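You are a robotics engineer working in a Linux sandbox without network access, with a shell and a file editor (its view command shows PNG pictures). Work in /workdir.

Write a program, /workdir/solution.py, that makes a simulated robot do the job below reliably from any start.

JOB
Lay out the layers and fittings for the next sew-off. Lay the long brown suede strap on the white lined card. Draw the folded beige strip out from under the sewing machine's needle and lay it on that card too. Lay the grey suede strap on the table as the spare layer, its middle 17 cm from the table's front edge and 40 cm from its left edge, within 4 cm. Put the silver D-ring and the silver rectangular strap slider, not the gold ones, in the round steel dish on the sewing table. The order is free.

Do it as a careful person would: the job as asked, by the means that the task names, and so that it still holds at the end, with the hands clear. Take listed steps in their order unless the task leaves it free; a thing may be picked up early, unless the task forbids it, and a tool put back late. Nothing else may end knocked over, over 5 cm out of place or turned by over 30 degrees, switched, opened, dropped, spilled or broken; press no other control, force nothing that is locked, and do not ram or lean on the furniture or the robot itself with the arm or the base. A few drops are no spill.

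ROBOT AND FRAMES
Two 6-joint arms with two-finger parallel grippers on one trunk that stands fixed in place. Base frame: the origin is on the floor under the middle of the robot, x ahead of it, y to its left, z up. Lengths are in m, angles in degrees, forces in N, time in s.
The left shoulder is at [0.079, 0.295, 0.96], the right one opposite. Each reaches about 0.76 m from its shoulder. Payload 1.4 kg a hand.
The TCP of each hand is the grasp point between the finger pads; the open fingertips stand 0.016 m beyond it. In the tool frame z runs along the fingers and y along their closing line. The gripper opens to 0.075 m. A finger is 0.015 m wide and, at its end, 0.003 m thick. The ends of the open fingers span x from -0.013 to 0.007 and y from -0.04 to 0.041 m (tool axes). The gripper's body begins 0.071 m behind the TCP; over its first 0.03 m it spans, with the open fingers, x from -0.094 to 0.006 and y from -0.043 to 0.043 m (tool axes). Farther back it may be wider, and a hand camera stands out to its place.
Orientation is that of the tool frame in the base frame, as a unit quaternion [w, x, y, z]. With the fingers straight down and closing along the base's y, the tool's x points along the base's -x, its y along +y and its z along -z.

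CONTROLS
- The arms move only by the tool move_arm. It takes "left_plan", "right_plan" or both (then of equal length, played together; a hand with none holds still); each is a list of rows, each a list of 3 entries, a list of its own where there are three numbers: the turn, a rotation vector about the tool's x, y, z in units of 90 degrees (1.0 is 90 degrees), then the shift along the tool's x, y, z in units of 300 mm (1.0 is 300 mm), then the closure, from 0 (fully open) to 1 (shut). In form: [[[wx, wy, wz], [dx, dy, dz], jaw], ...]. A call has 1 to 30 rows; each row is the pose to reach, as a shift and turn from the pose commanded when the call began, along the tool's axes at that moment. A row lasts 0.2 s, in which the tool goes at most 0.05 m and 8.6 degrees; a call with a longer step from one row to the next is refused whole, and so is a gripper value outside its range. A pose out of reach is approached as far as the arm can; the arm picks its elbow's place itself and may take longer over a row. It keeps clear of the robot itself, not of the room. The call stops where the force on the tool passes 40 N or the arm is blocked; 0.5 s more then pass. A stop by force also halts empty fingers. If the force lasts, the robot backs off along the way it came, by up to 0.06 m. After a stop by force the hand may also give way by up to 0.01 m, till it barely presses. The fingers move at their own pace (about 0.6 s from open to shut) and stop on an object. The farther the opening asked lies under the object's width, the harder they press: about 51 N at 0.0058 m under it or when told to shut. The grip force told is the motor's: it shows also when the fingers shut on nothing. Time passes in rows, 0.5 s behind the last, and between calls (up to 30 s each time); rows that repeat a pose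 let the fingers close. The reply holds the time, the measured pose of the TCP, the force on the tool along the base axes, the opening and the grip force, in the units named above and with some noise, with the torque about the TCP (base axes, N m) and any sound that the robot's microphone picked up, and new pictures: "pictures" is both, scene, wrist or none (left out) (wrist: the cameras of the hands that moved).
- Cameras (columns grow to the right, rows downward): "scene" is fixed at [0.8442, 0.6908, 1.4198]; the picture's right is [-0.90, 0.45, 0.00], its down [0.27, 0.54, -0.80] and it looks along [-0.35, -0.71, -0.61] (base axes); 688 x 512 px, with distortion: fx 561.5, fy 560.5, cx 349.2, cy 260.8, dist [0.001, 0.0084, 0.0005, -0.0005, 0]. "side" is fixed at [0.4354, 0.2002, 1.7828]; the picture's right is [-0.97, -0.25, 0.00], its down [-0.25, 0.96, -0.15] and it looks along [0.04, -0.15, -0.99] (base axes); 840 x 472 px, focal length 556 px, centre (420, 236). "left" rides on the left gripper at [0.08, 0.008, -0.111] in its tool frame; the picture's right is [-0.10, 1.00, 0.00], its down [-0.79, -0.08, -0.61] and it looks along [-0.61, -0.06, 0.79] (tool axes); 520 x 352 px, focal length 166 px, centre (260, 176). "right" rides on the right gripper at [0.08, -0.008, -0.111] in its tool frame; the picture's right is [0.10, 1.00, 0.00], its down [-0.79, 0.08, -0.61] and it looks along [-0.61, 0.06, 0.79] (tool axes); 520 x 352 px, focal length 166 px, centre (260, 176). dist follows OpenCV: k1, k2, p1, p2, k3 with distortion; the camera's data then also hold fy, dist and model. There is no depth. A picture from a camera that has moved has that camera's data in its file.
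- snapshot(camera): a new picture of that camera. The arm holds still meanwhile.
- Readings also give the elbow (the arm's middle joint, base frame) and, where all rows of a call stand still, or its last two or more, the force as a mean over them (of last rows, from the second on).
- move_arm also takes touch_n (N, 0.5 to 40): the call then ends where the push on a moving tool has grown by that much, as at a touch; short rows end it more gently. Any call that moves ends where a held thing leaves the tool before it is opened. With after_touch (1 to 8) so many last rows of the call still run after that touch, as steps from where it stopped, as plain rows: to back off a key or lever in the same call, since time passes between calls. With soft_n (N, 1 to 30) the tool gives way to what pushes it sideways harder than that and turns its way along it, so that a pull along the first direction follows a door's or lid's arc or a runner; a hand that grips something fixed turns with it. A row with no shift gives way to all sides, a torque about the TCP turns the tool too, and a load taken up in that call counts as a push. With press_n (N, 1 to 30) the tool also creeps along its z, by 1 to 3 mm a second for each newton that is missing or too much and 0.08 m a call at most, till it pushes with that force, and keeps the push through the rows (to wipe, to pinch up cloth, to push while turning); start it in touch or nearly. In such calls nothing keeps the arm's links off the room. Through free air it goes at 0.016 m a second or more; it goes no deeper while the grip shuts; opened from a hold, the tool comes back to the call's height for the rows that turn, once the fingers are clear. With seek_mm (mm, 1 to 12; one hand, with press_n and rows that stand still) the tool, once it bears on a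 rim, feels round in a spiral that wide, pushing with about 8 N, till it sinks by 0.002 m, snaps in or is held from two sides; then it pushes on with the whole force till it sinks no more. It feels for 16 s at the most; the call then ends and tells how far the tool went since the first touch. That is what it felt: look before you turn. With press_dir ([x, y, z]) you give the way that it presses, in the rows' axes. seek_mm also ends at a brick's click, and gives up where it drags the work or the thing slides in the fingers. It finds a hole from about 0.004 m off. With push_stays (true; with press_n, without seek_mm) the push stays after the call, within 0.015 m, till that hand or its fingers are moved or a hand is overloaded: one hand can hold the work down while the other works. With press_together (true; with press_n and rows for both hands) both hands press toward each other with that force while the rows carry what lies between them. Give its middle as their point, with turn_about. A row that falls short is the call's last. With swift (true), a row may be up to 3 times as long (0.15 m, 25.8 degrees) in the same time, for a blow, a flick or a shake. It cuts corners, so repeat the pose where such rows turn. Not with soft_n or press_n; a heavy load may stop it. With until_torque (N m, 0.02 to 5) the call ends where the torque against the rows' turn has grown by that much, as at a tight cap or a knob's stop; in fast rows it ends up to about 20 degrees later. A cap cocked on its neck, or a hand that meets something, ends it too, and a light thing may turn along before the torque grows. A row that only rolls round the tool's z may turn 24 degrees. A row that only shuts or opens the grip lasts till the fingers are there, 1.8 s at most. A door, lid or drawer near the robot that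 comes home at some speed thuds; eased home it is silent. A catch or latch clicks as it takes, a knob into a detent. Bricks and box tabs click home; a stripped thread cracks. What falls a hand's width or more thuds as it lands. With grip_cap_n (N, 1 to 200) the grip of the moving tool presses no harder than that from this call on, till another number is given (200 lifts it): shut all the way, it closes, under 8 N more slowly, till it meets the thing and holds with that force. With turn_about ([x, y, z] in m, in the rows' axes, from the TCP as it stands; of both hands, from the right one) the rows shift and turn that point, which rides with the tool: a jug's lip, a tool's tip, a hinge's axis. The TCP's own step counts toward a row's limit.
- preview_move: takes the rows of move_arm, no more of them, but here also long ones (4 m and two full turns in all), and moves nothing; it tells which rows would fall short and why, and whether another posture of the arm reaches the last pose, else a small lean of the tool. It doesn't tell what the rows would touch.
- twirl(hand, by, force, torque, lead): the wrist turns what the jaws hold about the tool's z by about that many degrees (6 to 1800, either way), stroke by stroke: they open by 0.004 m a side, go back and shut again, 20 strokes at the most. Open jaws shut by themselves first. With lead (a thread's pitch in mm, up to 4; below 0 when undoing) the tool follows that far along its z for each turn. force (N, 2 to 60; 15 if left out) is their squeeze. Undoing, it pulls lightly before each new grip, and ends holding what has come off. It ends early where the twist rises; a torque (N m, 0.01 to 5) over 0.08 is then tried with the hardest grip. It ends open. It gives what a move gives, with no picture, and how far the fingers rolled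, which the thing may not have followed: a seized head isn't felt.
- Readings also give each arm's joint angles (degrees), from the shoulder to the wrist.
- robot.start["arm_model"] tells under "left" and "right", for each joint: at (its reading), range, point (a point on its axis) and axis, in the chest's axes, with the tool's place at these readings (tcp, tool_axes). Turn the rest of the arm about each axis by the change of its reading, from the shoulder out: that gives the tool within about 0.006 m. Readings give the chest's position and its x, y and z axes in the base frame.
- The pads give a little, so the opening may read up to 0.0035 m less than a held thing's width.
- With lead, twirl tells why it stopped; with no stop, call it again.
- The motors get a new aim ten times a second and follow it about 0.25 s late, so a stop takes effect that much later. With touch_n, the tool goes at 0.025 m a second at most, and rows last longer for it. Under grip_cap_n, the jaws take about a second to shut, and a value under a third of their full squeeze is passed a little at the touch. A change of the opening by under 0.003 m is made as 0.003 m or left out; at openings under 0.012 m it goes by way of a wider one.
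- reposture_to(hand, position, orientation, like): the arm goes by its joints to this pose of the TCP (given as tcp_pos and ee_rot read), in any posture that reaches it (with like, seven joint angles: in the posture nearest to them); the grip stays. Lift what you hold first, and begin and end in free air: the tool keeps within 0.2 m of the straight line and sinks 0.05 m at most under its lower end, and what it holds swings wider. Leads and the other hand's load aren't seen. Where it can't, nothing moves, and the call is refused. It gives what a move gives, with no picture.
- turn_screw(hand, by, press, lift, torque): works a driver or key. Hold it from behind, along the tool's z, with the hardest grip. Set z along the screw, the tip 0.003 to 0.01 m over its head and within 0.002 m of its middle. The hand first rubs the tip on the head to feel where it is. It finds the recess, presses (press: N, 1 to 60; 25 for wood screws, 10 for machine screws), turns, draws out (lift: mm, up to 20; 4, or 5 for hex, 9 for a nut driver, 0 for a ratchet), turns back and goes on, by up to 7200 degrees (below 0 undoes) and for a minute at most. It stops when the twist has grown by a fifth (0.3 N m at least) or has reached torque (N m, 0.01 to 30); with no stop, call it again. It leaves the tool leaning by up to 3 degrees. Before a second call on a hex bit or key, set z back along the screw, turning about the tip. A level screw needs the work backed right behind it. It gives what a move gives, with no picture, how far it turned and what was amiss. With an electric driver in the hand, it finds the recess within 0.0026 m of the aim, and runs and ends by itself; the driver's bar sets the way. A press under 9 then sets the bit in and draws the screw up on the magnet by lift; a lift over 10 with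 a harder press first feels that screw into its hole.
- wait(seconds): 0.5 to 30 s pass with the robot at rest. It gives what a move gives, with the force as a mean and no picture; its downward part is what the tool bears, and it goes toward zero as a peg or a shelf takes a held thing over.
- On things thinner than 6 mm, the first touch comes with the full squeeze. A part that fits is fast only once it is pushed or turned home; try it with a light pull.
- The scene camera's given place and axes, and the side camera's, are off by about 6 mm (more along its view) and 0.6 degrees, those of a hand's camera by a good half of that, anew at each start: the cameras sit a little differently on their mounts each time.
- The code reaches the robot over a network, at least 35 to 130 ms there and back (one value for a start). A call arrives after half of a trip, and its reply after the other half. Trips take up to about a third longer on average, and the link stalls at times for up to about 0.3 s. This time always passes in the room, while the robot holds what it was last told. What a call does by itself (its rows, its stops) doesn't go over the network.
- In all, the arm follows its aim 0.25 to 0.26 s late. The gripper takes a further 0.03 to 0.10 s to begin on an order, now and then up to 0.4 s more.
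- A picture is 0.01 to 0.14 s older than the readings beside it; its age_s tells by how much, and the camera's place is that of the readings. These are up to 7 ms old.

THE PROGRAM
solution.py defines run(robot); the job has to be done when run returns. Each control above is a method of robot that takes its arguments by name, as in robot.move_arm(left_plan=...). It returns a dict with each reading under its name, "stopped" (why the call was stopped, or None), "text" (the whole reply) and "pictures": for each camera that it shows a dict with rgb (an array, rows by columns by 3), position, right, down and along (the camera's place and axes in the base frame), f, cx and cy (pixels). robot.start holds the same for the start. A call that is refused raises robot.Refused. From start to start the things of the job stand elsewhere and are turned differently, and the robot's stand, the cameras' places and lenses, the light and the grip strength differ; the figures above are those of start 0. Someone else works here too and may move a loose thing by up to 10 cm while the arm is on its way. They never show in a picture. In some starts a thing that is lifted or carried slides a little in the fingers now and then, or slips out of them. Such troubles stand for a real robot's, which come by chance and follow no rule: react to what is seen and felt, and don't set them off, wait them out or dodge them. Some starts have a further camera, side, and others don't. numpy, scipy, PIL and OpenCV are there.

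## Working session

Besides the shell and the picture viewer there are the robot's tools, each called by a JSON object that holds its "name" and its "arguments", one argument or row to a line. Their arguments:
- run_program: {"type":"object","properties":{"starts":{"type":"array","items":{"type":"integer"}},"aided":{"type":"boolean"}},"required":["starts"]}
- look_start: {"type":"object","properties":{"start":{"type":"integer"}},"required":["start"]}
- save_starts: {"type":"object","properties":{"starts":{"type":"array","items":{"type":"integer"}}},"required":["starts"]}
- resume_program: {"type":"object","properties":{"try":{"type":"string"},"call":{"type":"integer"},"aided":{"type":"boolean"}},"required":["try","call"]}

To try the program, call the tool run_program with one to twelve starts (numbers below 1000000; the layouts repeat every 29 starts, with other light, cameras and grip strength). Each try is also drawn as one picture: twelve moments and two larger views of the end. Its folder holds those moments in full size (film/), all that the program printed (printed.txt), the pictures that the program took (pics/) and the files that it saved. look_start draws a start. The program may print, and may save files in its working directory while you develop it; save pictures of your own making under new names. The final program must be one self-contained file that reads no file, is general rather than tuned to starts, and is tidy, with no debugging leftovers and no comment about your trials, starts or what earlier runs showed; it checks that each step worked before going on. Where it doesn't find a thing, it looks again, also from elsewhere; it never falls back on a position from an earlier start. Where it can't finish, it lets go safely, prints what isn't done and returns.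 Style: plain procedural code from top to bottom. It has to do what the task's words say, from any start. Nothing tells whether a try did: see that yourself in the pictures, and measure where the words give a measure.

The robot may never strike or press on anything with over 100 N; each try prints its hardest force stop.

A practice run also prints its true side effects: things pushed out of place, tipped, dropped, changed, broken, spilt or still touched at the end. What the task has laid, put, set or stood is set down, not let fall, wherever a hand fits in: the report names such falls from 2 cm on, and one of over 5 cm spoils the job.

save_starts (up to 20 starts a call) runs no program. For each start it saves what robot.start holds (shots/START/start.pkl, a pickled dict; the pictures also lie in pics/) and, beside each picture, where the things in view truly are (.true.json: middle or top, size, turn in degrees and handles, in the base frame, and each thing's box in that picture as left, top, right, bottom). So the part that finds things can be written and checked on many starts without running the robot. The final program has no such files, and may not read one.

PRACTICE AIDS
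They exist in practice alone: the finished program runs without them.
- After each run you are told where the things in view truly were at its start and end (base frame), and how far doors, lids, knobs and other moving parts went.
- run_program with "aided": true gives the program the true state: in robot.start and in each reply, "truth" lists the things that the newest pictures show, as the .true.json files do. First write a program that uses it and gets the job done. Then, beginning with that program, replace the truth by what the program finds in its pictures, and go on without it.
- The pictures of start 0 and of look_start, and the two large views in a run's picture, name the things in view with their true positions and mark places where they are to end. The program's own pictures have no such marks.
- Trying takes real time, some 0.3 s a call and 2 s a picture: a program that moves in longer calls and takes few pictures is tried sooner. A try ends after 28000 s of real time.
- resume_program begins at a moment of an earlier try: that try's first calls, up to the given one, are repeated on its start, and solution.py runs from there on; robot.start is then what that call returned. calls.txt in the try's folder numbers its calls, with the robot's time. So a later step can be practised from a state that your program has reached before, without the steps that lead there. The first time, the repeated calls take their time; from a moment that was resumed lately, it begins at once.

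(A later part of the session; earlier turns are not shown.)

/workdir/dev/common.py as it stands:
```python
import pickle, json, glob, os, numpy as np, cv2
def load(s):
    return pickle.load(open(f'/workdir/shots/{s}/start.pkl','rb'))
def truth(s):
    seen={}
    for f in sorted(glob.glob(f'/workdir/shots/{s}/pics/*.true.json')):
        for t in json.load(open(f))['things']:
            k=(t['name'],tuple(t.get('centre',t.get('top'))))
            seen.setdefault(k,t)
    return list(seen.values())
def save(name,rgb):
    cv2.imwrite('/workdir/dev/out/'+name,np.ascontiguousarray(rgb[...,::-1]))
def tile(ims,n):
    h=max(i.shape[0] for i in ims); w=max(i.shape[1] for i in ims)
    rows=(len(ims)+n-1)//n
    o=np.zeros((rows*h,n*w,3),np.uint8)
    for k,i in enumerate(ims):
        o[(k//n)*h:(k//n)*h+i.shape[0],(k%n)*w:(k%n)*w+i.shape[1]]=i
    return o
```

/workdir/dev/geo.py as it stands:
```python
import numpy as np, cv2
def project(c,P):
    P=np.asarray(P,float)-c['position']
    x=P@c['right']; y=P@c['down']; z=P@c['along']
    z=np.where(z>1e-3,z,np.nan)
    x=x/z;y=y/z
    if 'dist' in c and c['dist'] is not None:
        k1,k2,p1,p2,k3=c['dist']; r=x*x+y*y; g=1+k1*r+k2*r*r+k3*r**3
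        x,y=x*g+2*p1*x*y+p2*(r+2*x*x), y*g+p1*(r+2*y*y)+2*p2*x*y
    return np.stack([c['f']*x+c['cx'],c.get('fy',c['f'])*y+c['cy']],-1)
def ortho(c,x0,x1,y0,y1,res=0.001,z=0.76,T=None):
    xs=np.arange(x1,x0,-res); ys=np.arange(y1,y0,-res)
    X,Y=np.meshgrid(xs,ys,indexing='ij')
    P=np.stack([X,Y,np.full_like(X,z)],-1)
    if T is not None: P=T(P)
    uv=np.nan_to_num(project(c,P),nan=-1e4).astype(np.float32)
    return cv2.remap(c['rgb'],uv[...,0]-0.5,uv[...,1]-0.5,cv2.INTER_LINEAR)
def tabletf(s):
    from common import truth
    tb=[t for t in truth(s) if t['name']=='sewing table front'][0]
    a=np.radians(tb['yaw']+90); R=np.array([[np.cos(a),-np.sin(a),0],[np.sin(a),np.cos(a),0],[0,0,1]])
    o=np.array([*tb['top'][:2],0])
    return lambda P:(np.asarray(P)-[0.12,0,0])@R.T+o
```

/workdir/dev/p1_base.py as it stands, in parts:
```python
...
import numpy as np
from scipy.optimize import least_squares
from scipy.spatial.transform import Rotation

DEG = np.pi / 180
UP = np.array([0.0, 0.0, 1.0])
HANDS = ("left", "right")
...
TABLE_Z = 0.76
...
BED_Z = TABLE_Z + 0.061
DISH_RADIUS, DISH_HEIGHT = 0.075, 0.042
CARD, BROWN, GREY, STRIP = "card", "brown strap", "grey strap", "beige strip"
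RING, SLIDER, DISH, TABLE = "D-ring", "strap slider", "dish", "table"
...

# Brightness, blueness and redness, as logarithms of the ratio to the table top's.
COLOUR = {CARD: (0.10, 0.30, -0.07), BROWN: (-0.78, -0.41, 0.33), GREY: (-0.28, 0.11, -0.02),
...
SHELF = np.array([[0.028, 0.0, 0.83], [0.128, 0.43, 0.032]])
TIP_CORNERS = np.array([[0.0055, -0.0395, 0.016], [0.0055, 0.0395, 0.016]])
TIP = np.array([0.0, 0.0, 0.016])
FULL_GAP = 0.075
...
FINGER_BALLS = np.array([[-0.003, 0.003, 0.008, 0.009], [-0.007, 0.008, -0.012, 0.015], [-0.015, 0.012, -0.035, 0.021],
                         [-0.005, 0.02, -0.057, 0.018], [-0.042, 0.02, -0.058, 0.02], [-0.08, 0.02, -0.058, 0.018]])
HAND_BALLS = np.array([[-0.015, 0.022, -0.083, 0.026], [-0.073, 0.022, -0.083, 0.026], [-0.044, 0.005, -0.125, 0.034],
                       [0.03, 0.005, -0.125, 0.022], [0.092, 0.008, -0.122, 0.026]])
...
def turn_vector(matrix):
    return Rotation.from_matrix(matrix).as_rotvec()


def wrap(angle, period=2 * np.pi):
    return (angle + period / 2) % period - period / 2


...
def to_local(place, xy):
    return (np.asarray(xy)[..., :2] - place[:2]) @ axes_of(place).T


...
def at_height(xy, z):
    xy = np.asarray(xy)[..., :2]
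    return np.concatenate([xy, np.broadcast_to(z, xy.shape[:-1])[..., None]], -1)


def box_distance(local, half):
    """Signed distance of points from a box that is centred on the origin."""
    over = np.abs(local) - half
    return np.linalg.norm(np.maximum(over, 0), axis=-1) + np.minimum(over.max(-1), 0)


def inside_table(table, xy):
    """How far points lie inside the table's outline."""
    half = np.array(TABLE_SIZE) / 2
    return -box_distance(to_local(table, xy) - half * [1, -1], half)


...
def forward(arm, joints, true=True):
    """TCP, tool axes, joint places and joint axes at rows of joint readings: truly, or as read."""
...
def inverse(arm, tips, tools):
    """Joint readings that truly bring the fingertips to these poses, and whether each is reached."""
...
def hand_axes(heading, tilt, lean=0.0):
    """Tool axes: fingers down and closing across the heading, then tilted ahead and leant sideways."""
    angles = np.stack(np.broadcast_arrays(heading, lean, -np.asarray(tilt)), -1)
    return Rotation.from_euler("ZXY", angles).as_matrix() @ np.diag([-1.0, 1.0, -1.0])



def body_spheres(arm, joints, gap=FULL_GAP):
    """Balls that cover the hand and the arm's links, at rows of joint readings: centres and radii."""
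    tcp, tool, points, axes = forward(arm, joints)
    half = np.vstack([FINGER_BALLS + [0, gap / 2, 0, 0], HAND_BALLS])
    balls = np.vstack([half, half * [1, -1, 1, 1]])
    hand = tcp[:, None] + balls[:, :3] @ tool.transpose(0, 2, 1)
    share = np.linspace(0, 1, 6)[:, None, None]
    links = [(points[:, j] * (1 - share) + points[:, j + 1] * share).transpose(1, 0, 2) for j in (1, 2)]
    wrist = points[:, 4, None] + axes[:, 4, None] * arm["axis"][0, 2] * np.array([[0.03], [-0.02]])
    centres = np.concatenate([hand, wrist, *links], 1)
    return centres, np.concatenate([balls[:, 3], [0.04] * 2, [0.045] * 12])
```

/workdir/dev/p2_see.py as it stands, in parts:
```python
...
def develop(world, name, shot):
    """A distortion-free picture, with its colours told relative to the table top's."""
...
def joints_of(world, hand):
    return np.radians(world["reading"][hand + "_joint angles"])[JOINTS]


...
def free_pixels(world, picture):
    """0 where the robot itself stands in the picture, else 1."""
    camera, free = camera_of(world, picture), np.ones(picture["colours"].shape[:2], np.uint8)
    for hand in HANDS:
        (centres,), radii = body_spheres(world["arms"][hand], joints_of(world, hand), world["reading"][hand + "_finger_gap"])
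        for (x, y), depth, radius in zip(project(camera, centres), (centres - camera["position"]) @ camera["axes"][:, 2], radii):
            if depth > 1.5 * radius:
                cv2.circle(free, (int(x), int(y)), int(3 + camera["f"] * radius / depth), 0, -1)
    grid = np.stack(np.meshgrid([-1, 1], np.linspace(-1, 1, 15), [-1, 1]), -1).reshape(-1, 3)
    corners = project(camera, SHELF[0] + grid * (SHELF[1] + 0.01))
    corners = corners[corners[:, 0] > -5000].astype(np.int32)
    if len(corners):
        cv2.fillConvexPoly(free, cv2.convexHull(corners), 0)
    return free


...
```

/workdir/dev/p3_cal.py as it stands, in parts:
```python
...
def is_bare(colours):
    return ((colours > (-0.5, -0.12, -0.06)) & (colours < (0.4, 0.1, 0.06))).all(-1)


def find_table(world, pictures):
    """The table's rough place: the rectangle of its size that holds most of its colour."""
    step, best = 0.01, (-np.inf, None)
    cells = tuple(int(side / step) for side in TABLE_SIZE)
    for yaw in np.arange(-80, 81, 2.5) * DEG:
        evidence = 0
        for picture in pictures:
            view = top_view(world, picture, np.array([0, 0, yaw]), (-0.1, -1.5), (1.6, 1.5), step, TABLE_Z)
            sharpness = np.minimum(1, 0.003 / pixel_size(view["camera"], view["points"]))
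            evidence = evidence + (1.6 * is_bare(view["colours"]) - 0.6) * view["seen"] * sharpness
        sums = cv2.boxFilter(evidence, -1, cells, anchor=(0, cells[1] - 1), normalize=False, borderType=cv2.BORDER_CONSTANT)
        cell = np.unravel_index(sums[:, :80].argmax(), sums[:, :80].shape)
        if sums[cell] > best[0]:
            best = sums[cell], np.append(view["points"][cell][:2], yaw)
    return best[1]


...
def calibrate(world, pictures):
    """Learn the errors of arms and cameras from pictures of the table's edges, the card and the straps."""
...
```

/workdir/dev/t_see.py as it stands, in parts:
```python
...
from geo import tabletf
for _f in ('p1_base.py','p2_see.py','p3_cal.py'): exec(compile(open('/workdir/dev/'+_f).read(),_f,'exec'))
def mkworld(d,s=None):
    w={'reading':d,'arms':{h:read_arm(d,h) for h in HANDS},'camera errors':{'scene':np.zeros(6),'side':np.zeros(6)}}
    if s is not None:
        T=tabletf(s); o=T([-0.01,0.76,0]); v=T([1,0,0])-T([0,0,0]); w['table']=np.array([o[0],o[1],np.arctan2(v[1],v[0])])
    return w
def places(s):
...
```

View /workdir/dev/out/a.png

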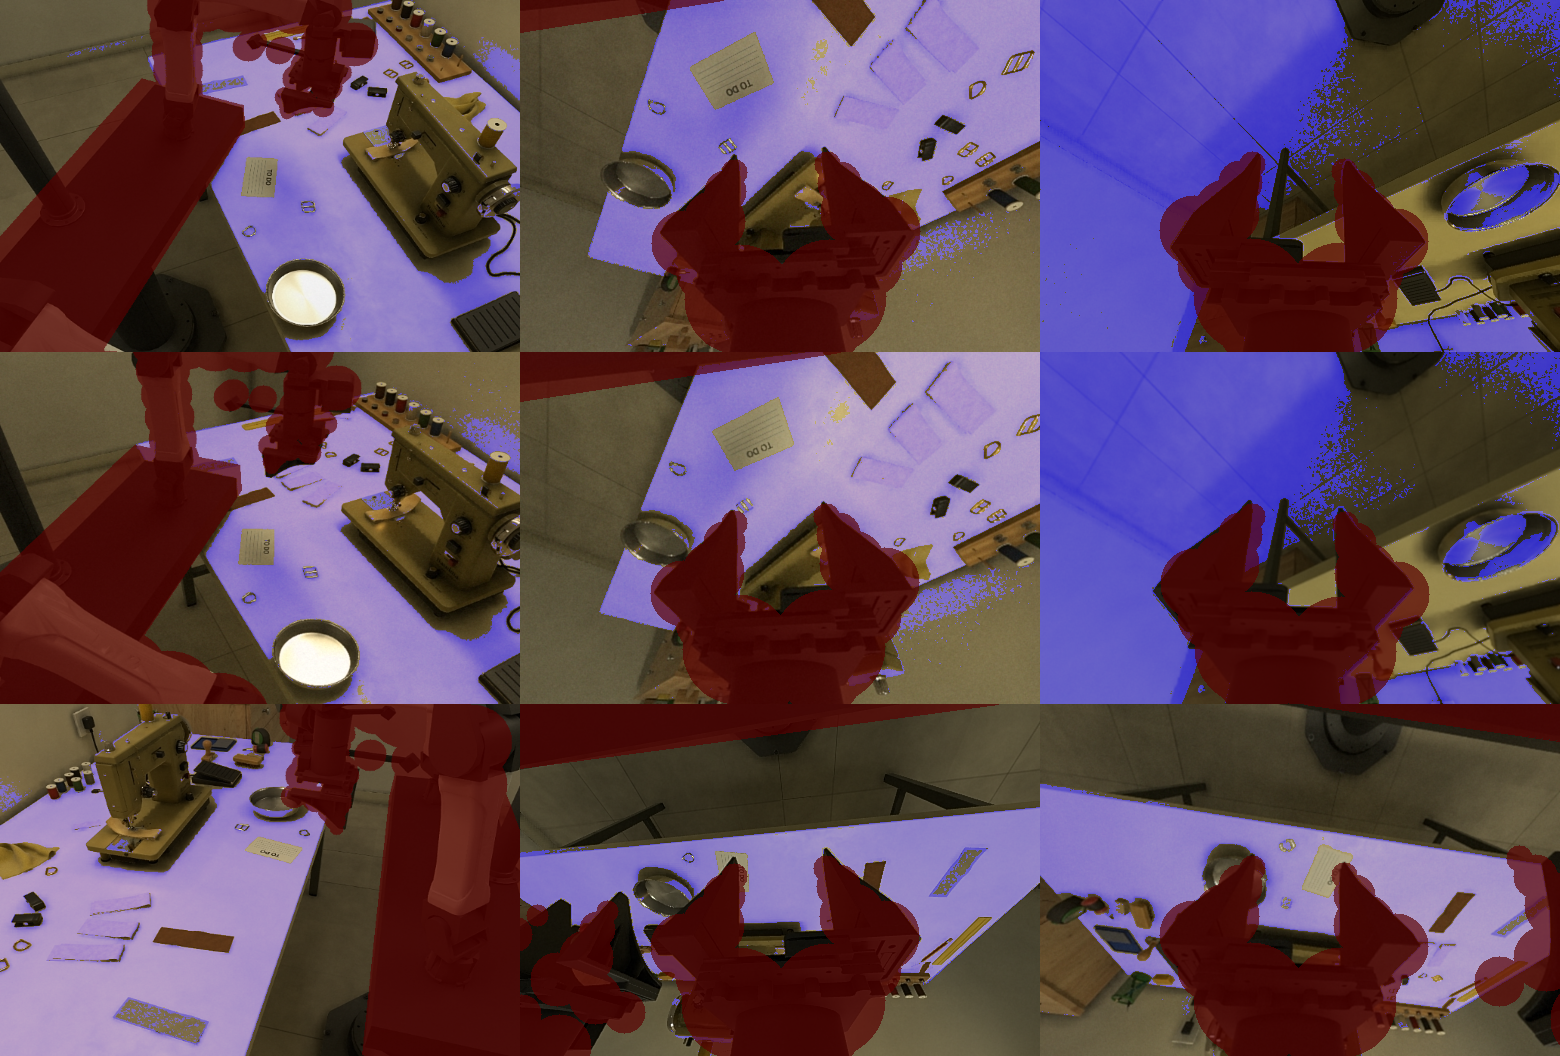

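```bash
cd /workdir/dev; sed -i 's/int(3 + camera\["f"\] \* radius/int(5 + camera["f"] * radius/' p2_see.py; cat > t_table.py <<'E'
from t_see import *
for s in range(int(sys.argv[1]),int(sys.argv[2])):
    d=load(s); w=mkworld(d); T=mkworld(d,s)['table']; t0=time.time()
    for cams in (['scene'],sys.argv[3:]):
        w[TABLE]=t=find_table(w,[develop(w,c,d['pictures'][c]) for c in cams]); print(s,(to_local(T,t)*1000).round(),round((t[2]-T[2])/DEG,1),end=' ')
    print('|',end='')
E
python3 t_table.py 0 40 scene left right
cat > t_cal.py <<'E'
from t_see import *
import re
np.set_printoptions(linewidth=200,suppress=True)
for run in sys.argv[1:]:
  s=int(re.search(r'start(\d+)',run).group(1)); L=pickle.load(open(run+'/log.pkl','rb')); d=L[0][2]; ws=[]
  for sel in (range(30),(0,1,2,5,8),(0,1,3,6,10)):
    w=mkworld(d); t0=time.time()
    for cams in (['scene'],['scene','left','right']):
        ps=[develop(w,c,d['pictures'][c]) for c in cams]; w[TABLE]=find_table(w,ps)
    n={'left':0,'right':0}
    for l in L[1:]:
        w['reading']=l[2]
        for h in HANDS:
            if h in l[2]['pictures']:
                n[h]+=1
                if n[h] in sel: ps.append(develop(w,h,l[2]['pictures'][h]))
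    m=calibrate(w,ps); tr=places(s); tr[TABLE]=mkworld(d,s)['table']; ws.append(w)
    print(run,len(ps),'miss %.2f'%m,'t %.1f'%(time.time()-t0),*[(np.r_[(to_local(w[TABLE],w[n])-to_local(tr[TABLE],tr[n]))*1000,wrap(w[n][2]-tr[n][2],np.pi)/DEG]).round(1) for n in (CARD,BROWN,GREY)],((w[TABLE]-tr[TABLE])*[1000,1000,57]).round(1))
    for h in HANDS:
        a=w['arms'][h]; out=[]
        for tip,R in (([0.45,0.1 if h=='left' else -0.1,0.76],hand_axes(0,0)),([0.70,0,0.83],hand_axes(0,65*DEG))):
            q,ok=inverse(ws[0]['arms'][h],np.array(tip),R); tcp,tool=forward(a,q)[:2]; p=tcp[0]+tool[0]@TIP
            out+=[(np.r_[to_local(w[TABLE],p)-to_local(ws[0][TABLE],tip),p[2]-tip[2]]*1000).round(1),(turn_vector(tool[0]@R.T)/DEG).round(1)]
        print('   ',h[0],(a['joint error']/DEG).round(1),(a['shift']*1000).round(),(a['mount error']*1000).round(1),*out)
E
python3 t_cal.py ../runs/004_start*
```

```text
0 [10.  0.] 0.0 0 [-26.  -6.] 2.5 |1 [ -0. -10.] 0.0 1 [37. -5.] -2.5 |2 [-0. 20.] 0.0 2 [-0. 10.] 0.0 |3 [10. 30.] 0.0 3 [-0. 10.] 0.0 |4 [10. 10.] 0.0 4 [-0. 10.] 0.0 |5 [-0.  0.] 0.0 5 [-0. 10.] 0.0 |6 [ 10. -10.] 0.0 6 [-0. 50.] 0.0 |7 [-188. -162.] 20.0 7 [-61. -19.] 5.0 |8 [-0. 10.] 0.0 8 [10.  0.] 0.0 |9 [ -0. -10.] 0.0 9 [-10. -20.] 0.0 |10 [ 10. 140.] 0.0 10 [-0. 60.] 0.0 |11 [ -0. -20.] 0.0 11 [-25. -36.] 2.5 |12 [-0. 10.] 0.0 12 [10. 10.] 0.0 |13 [-10.  20.] 0.0 13 [-10.  10.] 0.0 |14 [20. 40.] 0.0 14 [-27.   6.] 2.5 |15 [ 10. -10.] 0.0 15 [ 10. -10.] 0.0 |16 [-10. -30.] 0.0 16 [ -0. -30.] 0.0 |17 [-0. 20.] 0.0 17 [-0. 20.] 0.0 |18 [10. 30.] 0.0 18 [10. 30.] 0.0 |19 [ 10. 570.] 0.0 19 [ 34. 105.] -2.5 |20 [-0. 30.] 0.0 20 [ -0. -10.] 0.0 |21 [-10. -20.] 0.0 21 [-0. 30.] 0.0 |22 [ 10. -50.] 0.0 22 [ 10. -30.] 0.0 |23 [ -0. -10.] 0.0 23 [-0.  0.] 0.0 |24 [ 10.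 -10.] 0.0 24 [-0. 10.] 0.0 |25 [-0.  0.] 0.0 25 [-0. 10.] 0.0 |26 [10.  0.] 0.0 26 [-0.  0.] 0.0 |27 [20. 10.] 0.0 27 [10. 10.] 0.0 |28 [ -0. -20.] 0.0 28 [ -0. -20.] 0.0 |29 [ 10. -40.] 0.0 29 [ -0. -40.] 0.0 |30 [ 10. 550.] 0.0 30 [ 35. -35.] -2.5 |31 [ -0. -10.] 0.0 31 [ -0. -10.] 0.0 |32 [ 10. -10.] 0.0 32 [ 10. -10.] 0.0 |33 [10. 10.] 0.0 33 [-0. 10.] 0.0 |34 [-0. 10.] 0.0 34 [ -0. -10.] 0.0 |35 [ 10. -10.] 0.0 35 [-0. 10.] 0.0 |36 [-58. 103.] -25.0 36 [-142. -670.] -27.5 |37 [20. 20.] 0.0 37 [10. 20.] 0.0 |38 [-37. -29.] 2.5 38 [-10. -20.] 0.0 |39 [-0. 10.] 0.0 39 [-0. 30.] 0.0 |../runs/004_start1 27 miss 0.64 t 11.1 [ 1.7 -7.5 -0.5] [ 2.8 -7.5 -0.9] [ 2.7 -4.3 -1.6] [-2.2  5.3 -0.6]
    l [ 0.6 -0.3  1.6  2.7 -0.3  4.3] [15.  4.  6.] [ 0.9 -0.6 -5.8] [ 0. -0. -0.] [-0.  0. -0.] [ 0.  0. -0.] [-0. -0.  0.]
    r [-1.   1.   1.1  2.9 -0.9 -7.1] [10.  4.  5.] [ 2.3 -2.4 -0.6] [ 0. -0.  0.] [-0.  0. -0.] [ 0. -0.  0.] [ 0. -0. -0.]
../runs/004_start1 11 miss 0.48 t 5.8 [ 1.3 -5.2 -0.3] [ 2.4 -5.6 -1.2] [ 1.5 -4.8 -1.6] [-1.8  7.6 -0.5]
    l [ 0.2  0.2  1.7  1.9 -0.4  4.1] [13.  5. 10.] [ 1.  -0.6 -5.9] [-1.   1.5 -0.8] [-0.1 -0.1  0.3] [-0.8  3.3 -0.6] [ 0.1 -0.1  0.3]
    r [-0.7  0.8  1.8  2.4 -0.9 -6.9] [13.  7.  6.] [ 2.3 -2.4 -0.6] [-0.7  2.7 -0.1] [ 0.  -0.1  0.2] [-0.8  3.6  0.4] [ 0.2 -0.1  0.2]
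../runs/004_start1 11 miss 0.52 t 5.5 [  3.  -10.2  -0.5] [ 4.2 -8.8 -1. ] [ 3.3 -4.5 -0.6] [-3.6  4.9 -0.6]
    l [ 0.1  0.9  1.7  1.8 -0.6  3.8] [12.  1. 19.] [ 0.9 -0.6 -5.8] [-0.7  0.5  2.7] [-0.1  0.5  0. ] [ 0.6  3.  -0.2] [0.5 0.5 0. ]
    r [-1.   1.   1.1  2.7 -0.7 -6.9] [ 7. -1. 10.] [ 2.3 -2.4 -0.6] [-0.1 -4.9  4.6] [-0.2 -0.2 -0.2] [-0.6 -4.8  5.4] [ 0.1 -0.2 -0.3]
../runs/004_start10 27 miss 0.59 t 10.8 [ 1.2 -3.5  0.3] [ 1.6 -3.3  0.2] [ 1.1 -2.8 -0.2] [-0.4  5.7  0.4]
    l [-1.1  0.9 -0.5 -4.2 -1.2  0.7] [-17.   0.   8.] [ 2.3  0.7 -0.1] [-0.  0.  0.] [ 0.  0. -0.] [-0. -0.  0.] [-0. -0.  0.]
    r [0.6 0.3 1.8 0.7 1.3 2.2] [19.  1.  7.] [ 3.8 -1.8 -2.3] [ 0.  0. -0.] [ 0.  0. -0.] [0. 0. 0.] [ 0. -0.  0.]
../runs/004_start10 11 miss 0.44 t 5.7 [0.8 0.2 0.2] [ 1.1  0.5 -0.1] [-1.1  0.   0.1] [1.9 3.5 0.2]
    l [-1.   0.5  0.2 -5.1 -1.2  0.7] [-18.   2.   7.] [ 2.3  0.7 -0.1] [-1.2  2.7 -1.5] [-0.3 -0.4 -0.2] [-1.3  2.8  0.5] [-0.3 -0.4 -0.2]
    r [0.7 0.4 1.4 1.  1.2 2.4] [19.  0.  7.] [ 4.  -1.8 -2.1] [-0.1  3.5  0.6] [ 0.  -0.  -0.1] [-0.8  4.8  0.6] [ 0.2 -0.   0. ]
../runs/004_start10 11 miss 0.47 t 5.5 [ 1.8 -6.2  0.2] [ 2.9 -5.2 -0.1] [ 1.8 -3.5 -0.1] [-0.4  5.   0.3]
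    l [-1.3  0.9 -0.7 -4.2 -1.4  0.5] [-17.  -1.   9.] [ 2.3  0.7 -0.1] [ 0.9 -0.3  2.1] [-0.3  0.   0. ] [1.3 0.8 2.2] [ 0.  -0.  -0.1]
    r [ 0.2  0.7  2.5 -0.1  1.2  2. ] [19. -2. 14.] [ 3.9 -1.8 -2.1] [-0.7 -5.2  2. ] [-0.   0.2 -0.2] [ 0.4 -6.6  0.7] [-0.2  0.2 -0.2]
../runs/004_start3 27 miss 0.49 t 10.7 [ 1.3 -0.6 -0.2] [ 1.7 -0.4 -0.6] [ 1.5  0.1 -0.8] [-1.7  5.2 -0.1]
    l [ 0.1 -0.5  1.3  1.  -0.1 -0.2] [10.  5.  1.] [-3.6 -3.6  0.1] [-0.  0. -0.] [-0.  0.  0.] [ 0. -0.  0.] [ 0. -0. -0.]
    r [ 0.3  1.2 -0.9 -1.2  0.7 -2. ] [-7.  7.  6.] [ 1.9 -0.1 -1.4] [-0.  0. -0.] [0. 0. 0.] [ 0. -0.  0.] [-0. -0. -0.]
../runs/004_start3 11 miss 0.42 t 5.5 [ 0.9 -1.3 -0.3] [ 1.3 -1.1 -0.4] [ 0.4 -1.6 -1.2] [-0.4  7.  -0.1]
    l [ 0.2  0.1  0.3  1.2 -0.2 -0.1] [7. 8. 1.] [-3.6 -3.6  0.1] [-1.4 -1.5 -0.1] [-0.2 -0.2  0. ] [-2.7 -1.4  0.7] [-0.3 -0.2 -0.1]
    r [ 0.6  1.5 -0.8 -1.5  0.6 -1.9] [-7.  4.  7.] [ 1.8 -0.  -1.5] [-1.3 -1.4 -1. ] [ 0.1 -0.   0.1] [-2.  -0.1 -0.9] [ 0.2 -0.   0.3]
../runs/004_start3 11 miss 0.43 t 5.4 [ 1.5 -1.3 -0.3] [ 1.2 -0.3 -0.4] [ 0.6 -0.9 -1. ] [-1.7  5.7 -0.1]
    l [-0.3 -0.5  1.6  0.9 -0.3 -0.4] [10.  4.  2.] [-3.6 -3.6 -0. ] [0.7 0.7 0.7] [-0.1  0.2  0.2] [ 2.   2.5 -0. ] [0.2 0.2 0.2]
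    r [ 0.3  1.2 -0.7 -1.4  0.7 -1.9] [-9.  6.  7.] [ 1.8 -0.  -1.4] [-0.6 -1.2  0.8] [ 0.  -0.1 -0.1] [-0.8 -0.9  1.2] [ 0.1 -0.1 -0. ]
```

```bash
cd /workdir/dev; python3 - <<'E'
s=open('p3_cal.py').read()
s=s.replace('''            evidence = evidence + (1.6 * is_bare(view["colours"]) - 0.6) * view["seen"] * sharpness''','''            floor = (view["colours"][..., 0] < -0.3) & (view["colours"][..., 1] > 0.1)
            evidence = evidence + (is_bare(view["colours"]) - 0.6 * floor - 0.02) * view["seen"] * sharpness''')
s=s.replace("that holds most of its colour.","that holds most of its colour and least floor.")
open('p3_cal.py','w').write(s)
E
python3 t_table.py 0 40 scene left right
```

```text
0 [10.  0.] 0.0 0 [-26.  -6.] 2.5 |1 [ -0. -10.] 0.0 1 [ 26. -15.] -2.5 |2 [-0. 10.] 0.0 2 [-45. -25.] 2.5 |3 [-0. 30.] 0.0 3 [-0.  0.] 0.0 |4 [10. 10.] 0.0 4 [-0. 10.] 0.0 |5 [-0.  0.] 0.0 5 [-0. 10.] 0.0 |6 [ 10. -10.] 0.0 6 [-0. 40.] 0.0 |7 [10. 10.] 0.0 7 [28. 17.] -2.5 |8 [-0. 10.] 0.0 8 [-0.  0.] 0.0 |9 [ -0. -20.] 0.0 9 [-10. -20.] 0.0 |10 [10.  0.] 0.0 10 [-0. 50.] 0.0 |11 [ -0. -30.] 0.0 11 [ -0. -30.] 0.0 |12 [-0. 10.] 0.0 12 [-0. 10.] 0.0 |13 [-10.  10.] 0.0 13 [-10.   0.] 0.0 |14 [20. 30.] 0.0 14 [-36.  -4.] 2.5 |15 [ 10. -10.] 0.0 15 [ -0. -10.] 0.0 |16 [-10. -30.] 0.0 16 [-10. -20.] 0.0 |17 [-0. 10.] 0.0 17 [-0. 10.] 0.0 |18 [10. 30.] 0.0 18 [-0.  0.] 0.0 |19 [-26. -56.] 2.5 19 [23. 95.] -2.5 |20 [-0. 30.] 0.0 20 [ -0. -20.] 0.0 |21 [-10. -30.] 0.0 21 [-10.  20.] 0.0 |22 [ 10. -50.] 0.0 22 [ 10. -30.] 0.0 |23 [ -0. -20.] 0.0 23 [-10. -10.] 0.0 |24 [ 10. -10.] 0.0 24 [-0. 10.] 0.0 |25 [-0.  0.] 0.0 25 [-0.  0.] 0.0 |26 [10.  0.] 0.0 26 [-0.  0.] 0.0 |27 [20. 10.] 0.0 27 [10.  0.] 0.0 |28 [ -0. -20.] 0.0 28 [-10. -30.] 0.0 |29 [ 10. -40.] 0.0 29 [ -0. -40.] 0.0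 |30 [ 10. -10.] 0.0 30 [ -0. -50.] 0.0 |31 [ -0. -20.] 0.0 31 [-10. -20.] 0.0 |32 [ 10. -10.] 0.0 32 [ 10. -10.] 0.0 |33 [10. 10.] 0.0 33 [-10.  10.] 0.0 |34 [-0. 10.] 0.0 34 [ -0. -10.] 0.0 |35 [ -0. -10.] 0.0 35 [ 8. 26.] -2.5 |36 [423. 143.] -42.5 36 [-20. -40.] 0.0 |37 [20. 20.] 0.0 37 [10.  0.] 0.0 |38 [ -0. -10.] 0.0 38 [-10. -20.] 0.0 |39 [-10.  10.] 0.0 39 [-10.  30.] 0.0 |
```

```bash
cd /workdir/dev; python3 - <<'E'
s=open('p1_base.py').read()
i=s.index('def body_spheres')
s=s[:i]+'''
def body_spheres(arm, joints, gap=FULL_GAP, load=()):
    """Centres and radii of balls that cover the load, hand, forearm and upper arm at rows of joint readings."""
    tcp, tool, points, axes = forward(arm, joints)
    half = np.vstack([FINGER_BALLS + [0, gap / 2, 0, 0], HAND_BALLS])
    balls = np.vstack([*load, half, half * [1, -1, 1, 1]])
    hand = tcp[:, None] + balls[:, :3] @ tool.transpose(0, 2, 1)
    wrist = points[:, 4, None] + axes[:, 4, None] * arm["axis"][0, 2] * np.array([[0.03], [-0.02]])
    share = np.linspace(0, 1, 6)[:, None]
    links = [points[:, j, None] * share + points[:, j + 1, None] * (1 - share) for j in (2, 1)]
    return np.concatenate([hand, wrist, *links], 1), np.concatenate([balls[:, 3], [0.04] * 2, [0.045] * 12])


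'''
s=s.replace('''# Brightness, blueness''','''# The sewing machine's bed, head, tension dial and pillar, as boxes (low and high corner) in the axes of
# the strip's near end: x runs along the strip to the needle, z is the height above the floor.
MACHINE = "machine"
MACHINE_BOXES = np.array([[[-0.027, -0.295, 0.76], [0.17, 0.085, BED_Z]], [[0.036, -0.295, 0.875], [0.13, 0.04, 1.15]],
                          [[0.012, -0.055, 0.908], [0.05, -0.021, 0.944]], [[0.002, -0.36, 0.76], [0.13, -0.075, 1.1]]])

# Brightness, blueness''')
s=s.replace('''TIP_CORNERS =''','''CAMERA = np.array([0.08, 0.0, -0.111])
TIP_CORNERS =''')
s=s.replace("from scipy.optimize import least_squares\nfrom scipy.spatial.transform import Rotation","from scipy.spatial.transform import Rotation, Slerp")
open('p1_base.py','w').write(s)
E
cat > p4_move.py <<'E'
# ---------------------------------------------------------------- planning poses and paths

def room_around(world, centres, radii):
    """The least distance of each pose's balls from the table, the shelf, the dish and the machine."""
    eased = centres + 0.015 * UP * (radii < 0.016)[:, None]
    distances = [np.maximum(eased[..., 2] - TABLE_Z, -inside_table(world[TABLE], centres)),
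                 box_distance(centres - SHELF[0], SHELF[1])]
    if DISH in world:
        radius = np.linalg.norm(centres[..., :2] - world[DISH][:2], axis=-1)
        distances.append(np.hypot(radius - DISH_RADIUS + 0.002, np.maximum(centres[..., 2] - TABLE_Z - DISH_HEIGHT, 0)))
    if MACHINE in world:
        local = at_height(to_local(world[MACHINE], centres), 0)
        for (low, high), heights in zip(MACHINE_BOXES, (eased, centres, centres, centres)):
            distances.append(box_distance(local + heights * UP - (low + high) / 2, (high - low) / 2))
    else:
        distances.append(np.maximum(0.3 - to_local(world[TABLE], centres)[..., 0], centres[..., 2] - 1.15))
    return (np.min(distances, 0) - radii).min(-1)


def pose_costs(world, hand, tips, tools, gap=FULL_GAP):
    """How awkward each pose is: near the joints' limits or near something; infinite if it can't be taken."""
    arm = world["arms"][hand]
    joints, reached = inverse(arm, tips, tools)
    centres, radii = body_spheres(arm, joints, gap)
    own = np.linalg.norm(centres[:, :-14, None] - centres[:, None, -6:], axis=-1) - radii[:-14, None] - radii[-6:]
    room = np.minimum(room_around(world, centres, radii), own.min((1, 2)))
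    slack = np.minimum(joints - arm["range"][:, 0], arm["range"][:, 1] - joints) - np.radians([0, 0, 15, 0, 10, 0])
    costs = 100 * np.maximum(0.013 - room, 0) + np.maximum(1 - slack / (15 * DEG), 0).sum(1)
    return np.where(reached & (room > 0.003), costs, np.inf)


def grid_of(*values):
    return [axis.ravel() for axis in np.meshgrid(*values, indexing="ij")]


def bearing(world, hand, spot):
    """The direction from the arm's foot to a spot."""
    x, y = spot[:2] - world["arms"][hand]["point"][0, :2]
    return np.arctan2(y, x)


def plan_look(world, hand, spot, distance, swing=0.0, tilt=0.0):
    """Cost and pose for seeing a spot from this distance, ahead of the fingertips."""
    swings, tilts = grid_of(np.arange(-90, 91, 15) * DEG, np.arange(-20, 51, 10) * DEG)
    tools = hand_axes(bearing(world, hand, spot) + swings, tilts)
    tips = spot - tools @ (CAMERA + distance * np.array([-0.29, 0, 0.957]) - TIP)
    costs = pose_costs(world, hand, tips, tools) + np.abs(swings - swing) + 2 * np.abs(tilts - tilt)
    best = costs.argmin()
    return costs[best], tips[best], tools[best]


def plan_path(world, hand, goal, height):
    """Read poses of the TCP on the way to the goal joints: straight, at this height or as far above as needed."""
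    arm, start, share = world["arms"][hand], joints_of(world, hand), np.linspace(0, 1, 41)[:, None]
    joints = start + share * (goal - start)
    tcps, tools = forward(arm, joints)[:2]
    swept, foot = tcps + tools @ TIP, arm["point"][0, :2]
    tips = swept[0] + share * (swept[-1] - swept[0])
    radius = np.linalg.norm(tips[:, :2] - foot, axis=1, keepdims=True)
    tips[:, :2] = foot + (tips[:, :2] - foot) * np.maximum(1, min(radius[0, 0], radius[-1, 0], 0.33) / radius)
    tips[:, 2] = np.maximum(tips[:, 2], TABLE_Z + height)
    centres, radii = body_spheres(arm, joints, world["reading"][hand + "_finger_gap"], world["load"])
    lifts = np.arange(0, 0.2, 0.005)
    room = room_around(world, centres + (tips - swept)[:, None] + lifts[:, None, None, None] * UP, radii)
    ends = room_around(world, centres[[0, -1]], radii)
    margin = np.minimum(0.014, np.min(ends - 0.001 + 0.1 * np.c_[share, 1 - share], 1))
    if not (room > margin).any(0).all():
        raise RuntimeError("no clear path for the %s hand" % hand)
    needed = lifts[(room > margin).argmax(0)]
    apart = np.linalg.norm(tips[:, None] - tips, axis=-1)
    tips[:, 2] += (needed - np.maximum(apart - 0.015, 0)).max(1)
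    tcps, tools = forward(arm, joints, False)[:2]
    return np.vstack([tcps[:1], tcps + tips - swept, tcps[-1:]]), np.vstack([tools[:1], tools, tools[-1:]])


# ---------------------------------------------------------------- moving

def pose_of(world, hand):
    """Where the fingertips truly are, and the tool's axes."""
    (tcp,), (tool,) = forward(world["arms"][hand], joints_of(world, hand))[:2]
    return tcp + tool @ TIP, tool


def follow(world, hand, tcps, tools, step, **options):
    """Run along read poses that begin at the present one; gives the reason if the move was stopped."""
    turns = np.linalg.norm(turn_vector(tools[1:] @ tools[:-1].transpose(0, 2, 1)), axis=1)
    lengths = np.maximum(np.linalg.norm(np.diff(tcps, axis=0), axis=1) / step, turns / min(7.5 * DEG, 6 * step))
    progress = np.append(0, np.cumsum(lengths + 1e-6))
    marks = np.linspace(0, progress[-1], int(np.ceil(progress[-1])) + 1)
    tcps = np.transpose([np.interp(marks, progress, column) for column in tcps.T])
    tools = Slerp(progress, Rotation.from_matrix(tools))(marks).as_matrix()
    for first in range(0, len(marks) - 1, 22):
        rows = [[(turn_vector(tools[first].T @ tool) / (90 * DEG)).tolist(), ((tcp - tcps[first]) @ tools[first] / 0.3).tolist(),
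                 world["jaw"][hand]] for tcp, tool in zip(tcps[first + 1:first + 23], tools[first + 1:first + 23])]
        world["reading"] = world["robot"].move_arm(**{hand + "_plan": rows}, **options)
        if world["reading"]["stopped"]:
            return world["reading"]["stopped"]
    return None


def joints_for(world, hand, tip, tool):
    (joints,), (reached,) = inverse(world["arms"][hand], tip, tool)
    if not reached:
        raise RuntimeError("the %s hand can't reach its pose" % hand)
    return joints


def slide(world, hand, tip, tool, step=0.015, **options):
    """Go straight to a pose; gives the reason if the move was stopped."""
    joints = [joints_of(world, hand), joints_for(world, hand, tip, tool)]
    return follow(world, hand, *forward(world["arms"][hand], joints, False)[:2], step, **options)


def require_free_run(stopped):
    if stopped:
        raise RuntimeError("the move was stopped: %s" % stopped)


def settle(world, hand, tip, tool, step=0.015, within=0.002):
    """Go straight to a pose, and make up for what the soft joints fall short by."""
    for _ in range(5):
        now, axes = pose_of(world, hand)
        if np.linalg.norm(tip - now) < within and np.linalg.norm(turn_vector(tool @ axes.T)) < 8 * within:
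            return
        require_free_run(slide(world, hand, tip, tool, step))
    if np.linalg.norm(tip - pose_of(world, hand)[0]) > 0.008 + within:
        raise RuntimeError("the %s hand doesn't get to its pose" % hand)


def travel(world, hand, tip, tool, height=0.05, within=0.02):
    """Go to a pose by a clear path, with the other arm out of the way."""
    other = HANDS[hand == "left"]
    if not world["parked"][other]:
        park(world, other)
    world["parked"][hand] = False
    path = plan_path(world, hand, joints_for(world, hand, tip, tool), height)
    require_free_run(follow(world, hand, *path, 0.02 if world["load"] else 0.04))
    settle(world, hand, tip, tool, within=within)


def park(world, hand):
    """Fold the arm away to its own side, well above the table."""
    side = 1 if hand == "left" else -1
    goal = joints_for(world, hand, np.array([0.28, 0.45 * side, 1.0]), hand_axes(35 * DEG * side, 0))
    require_free_run(follow(world, hand, *plan_path(world, hand, goal, 0.06), 0.045))
    world["parked"][hand] = True


def set_gap(world, hand, gap, **options):
    """Open or shut the fingers; gives the opening that they come to."""
    world["jaw"][hand] = float(np.clip(1 - gap / FULL_GAP, 0, 1))
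    rows = [[[0, 0, 0], [0, 0, 0], world["jaw"][hand]]] * 2
    world["reading"] = world["robot"].move_arm(**{hand + "_plan": rows}, **options)
    return world["reading"][hand + "_finger_gap"]


def lowest_point(tip, tool, gap):
    """The height of the fingertips' lowest corner."""
    return tip[2] - np.abs(tool[2, 1]) * gap / 2 + min(0.005 * tool[2, 0], -0.008 * tool[2, 0])


def touch_down(world, hand, tip, tool):
    """Come down on the surface that the pose lies on, till the fingers or their load bear on it."""
    settle(world, hand, tip + 0.012 * UP, tool)
    for _ in range(4):
        before = pose_of(world, hand)[0][2]
        slide(world, hand, tip - 0.012 * UP, tool, 0.005, touch_n=5)
        after = pose_of(world, hand)[0][2]
        if after < tip[2] + 0.004 or before - after < 0.001:
            break
    return after - tip[2]


def take_picture(world, camera):
    return develop(world, camera, world["robot"].snapshot(camera=camera)["pictures"][camera])


E
python3 - <<'E'
import pickle
L=pickle.load(open('/workdir/runs/003_start0/log.pkl','rb'))
for l in L[1:]:
    r=l[2]
    if l[0]=='move_arm' and 'left_plan' in l[1]: print(r['left_tcp_pos'],r['left_finger_gap'],r['left_finger_force'],r['left_force'],r['stopped'],[k for k in l[1] if k!='left_plan'])
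print([l[2]['text'] for l in L if l[2].get('stopped')][0][:900])
E
```

```text
[0.4477, 0.2089, 0.9534] 0.075 0.0 [-4.6, 1.3, -1.2] None ['pictures']
[0.4893, 0.209, 0.8641] 0.075 0.1 [-2.7, 0.9, 1.7] None ['pictures']
[0.4916, 0.2086, 0.8057] 0.075 0.1 [-0.7, -0.7, 1.7] None ['pictures']
[0.493, 0.2076, 0.777] 0.075 0.1 [-0.9, -0.4, -0.3] stopped in row 9 (left hand): the force on the tool changed by as much as was asked; the commanded pose now lies on the row's line, as far along as the tool got ['pictures', 'touch_n']
[0.4956, 0.2062, 0.7818] 0.0032 50.9 [-3.2, 0.6, 2.2] None ['pictures']
[0.4894, 0.208, 0.869] 0.0032 51.2 [-2.7, -0.3, -2.3] None ['pictures']
[0.4929, 0.207, 0.7905] 0.003 50.7 [-1.3, -0.2, 1.2] None ['pictures']
[0.4929, 0.2066, 0.7906] 0.075 0.0 [-0.4, -0.3, 0.6] None ['pictures']
[0.4899, 0.2071, 0.8674] 0.075 0.0 [-1.3, -0.3, -1.8] None ['pictures']
time_s: 6.8
left_tcp_pos: [0.493, 0.2076, 0.777]
left_ee_rot: [0.093, -0.033, 0.995, -0.001]
left_force: [-0.9, -0.4, -0.3]
left_moment: [0.0, -0.03, 0.01]
left_finger_gap: 0.075
left_finger_force: 0.1
left_joint angles: [11.4, 48.1, 0.0, 82.8, 38.7, 92.3, 15.0]
left_elbow: [0.2718, 0.257, 1.136]
right_tcp_pos: [0.2646, -0.069, 0.9933]
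right_ee_rot: [0.002, -0.002, 1.0, -0.002]
right_force: [-0.3, -0.2, -0.3]
right_moment: [-0.01, 0.0, -0.01]
right_finger_gap: 0.075
right_finger_force: 0.0
right_joint angles: [43.1, 14.8, 0.0, 84.7, 80.4, 90.3, 42.8]
right_elbow: [0.124, -0.24, 1.2151]
left joints allow a turn about the tool's z of: [140.0, -100.0]
chest position: [0.0001, -0.0001, 0.9601]
chest axes: [[1.0, 0.0, 0.0], [0.0, 1.0, 0.0], [0.0, 0.0, 1.0]]
stopped in row 9 (left hand): the force on the tool changed by as much as was asked; the commanded pose now lies on the row's line, as fa
```

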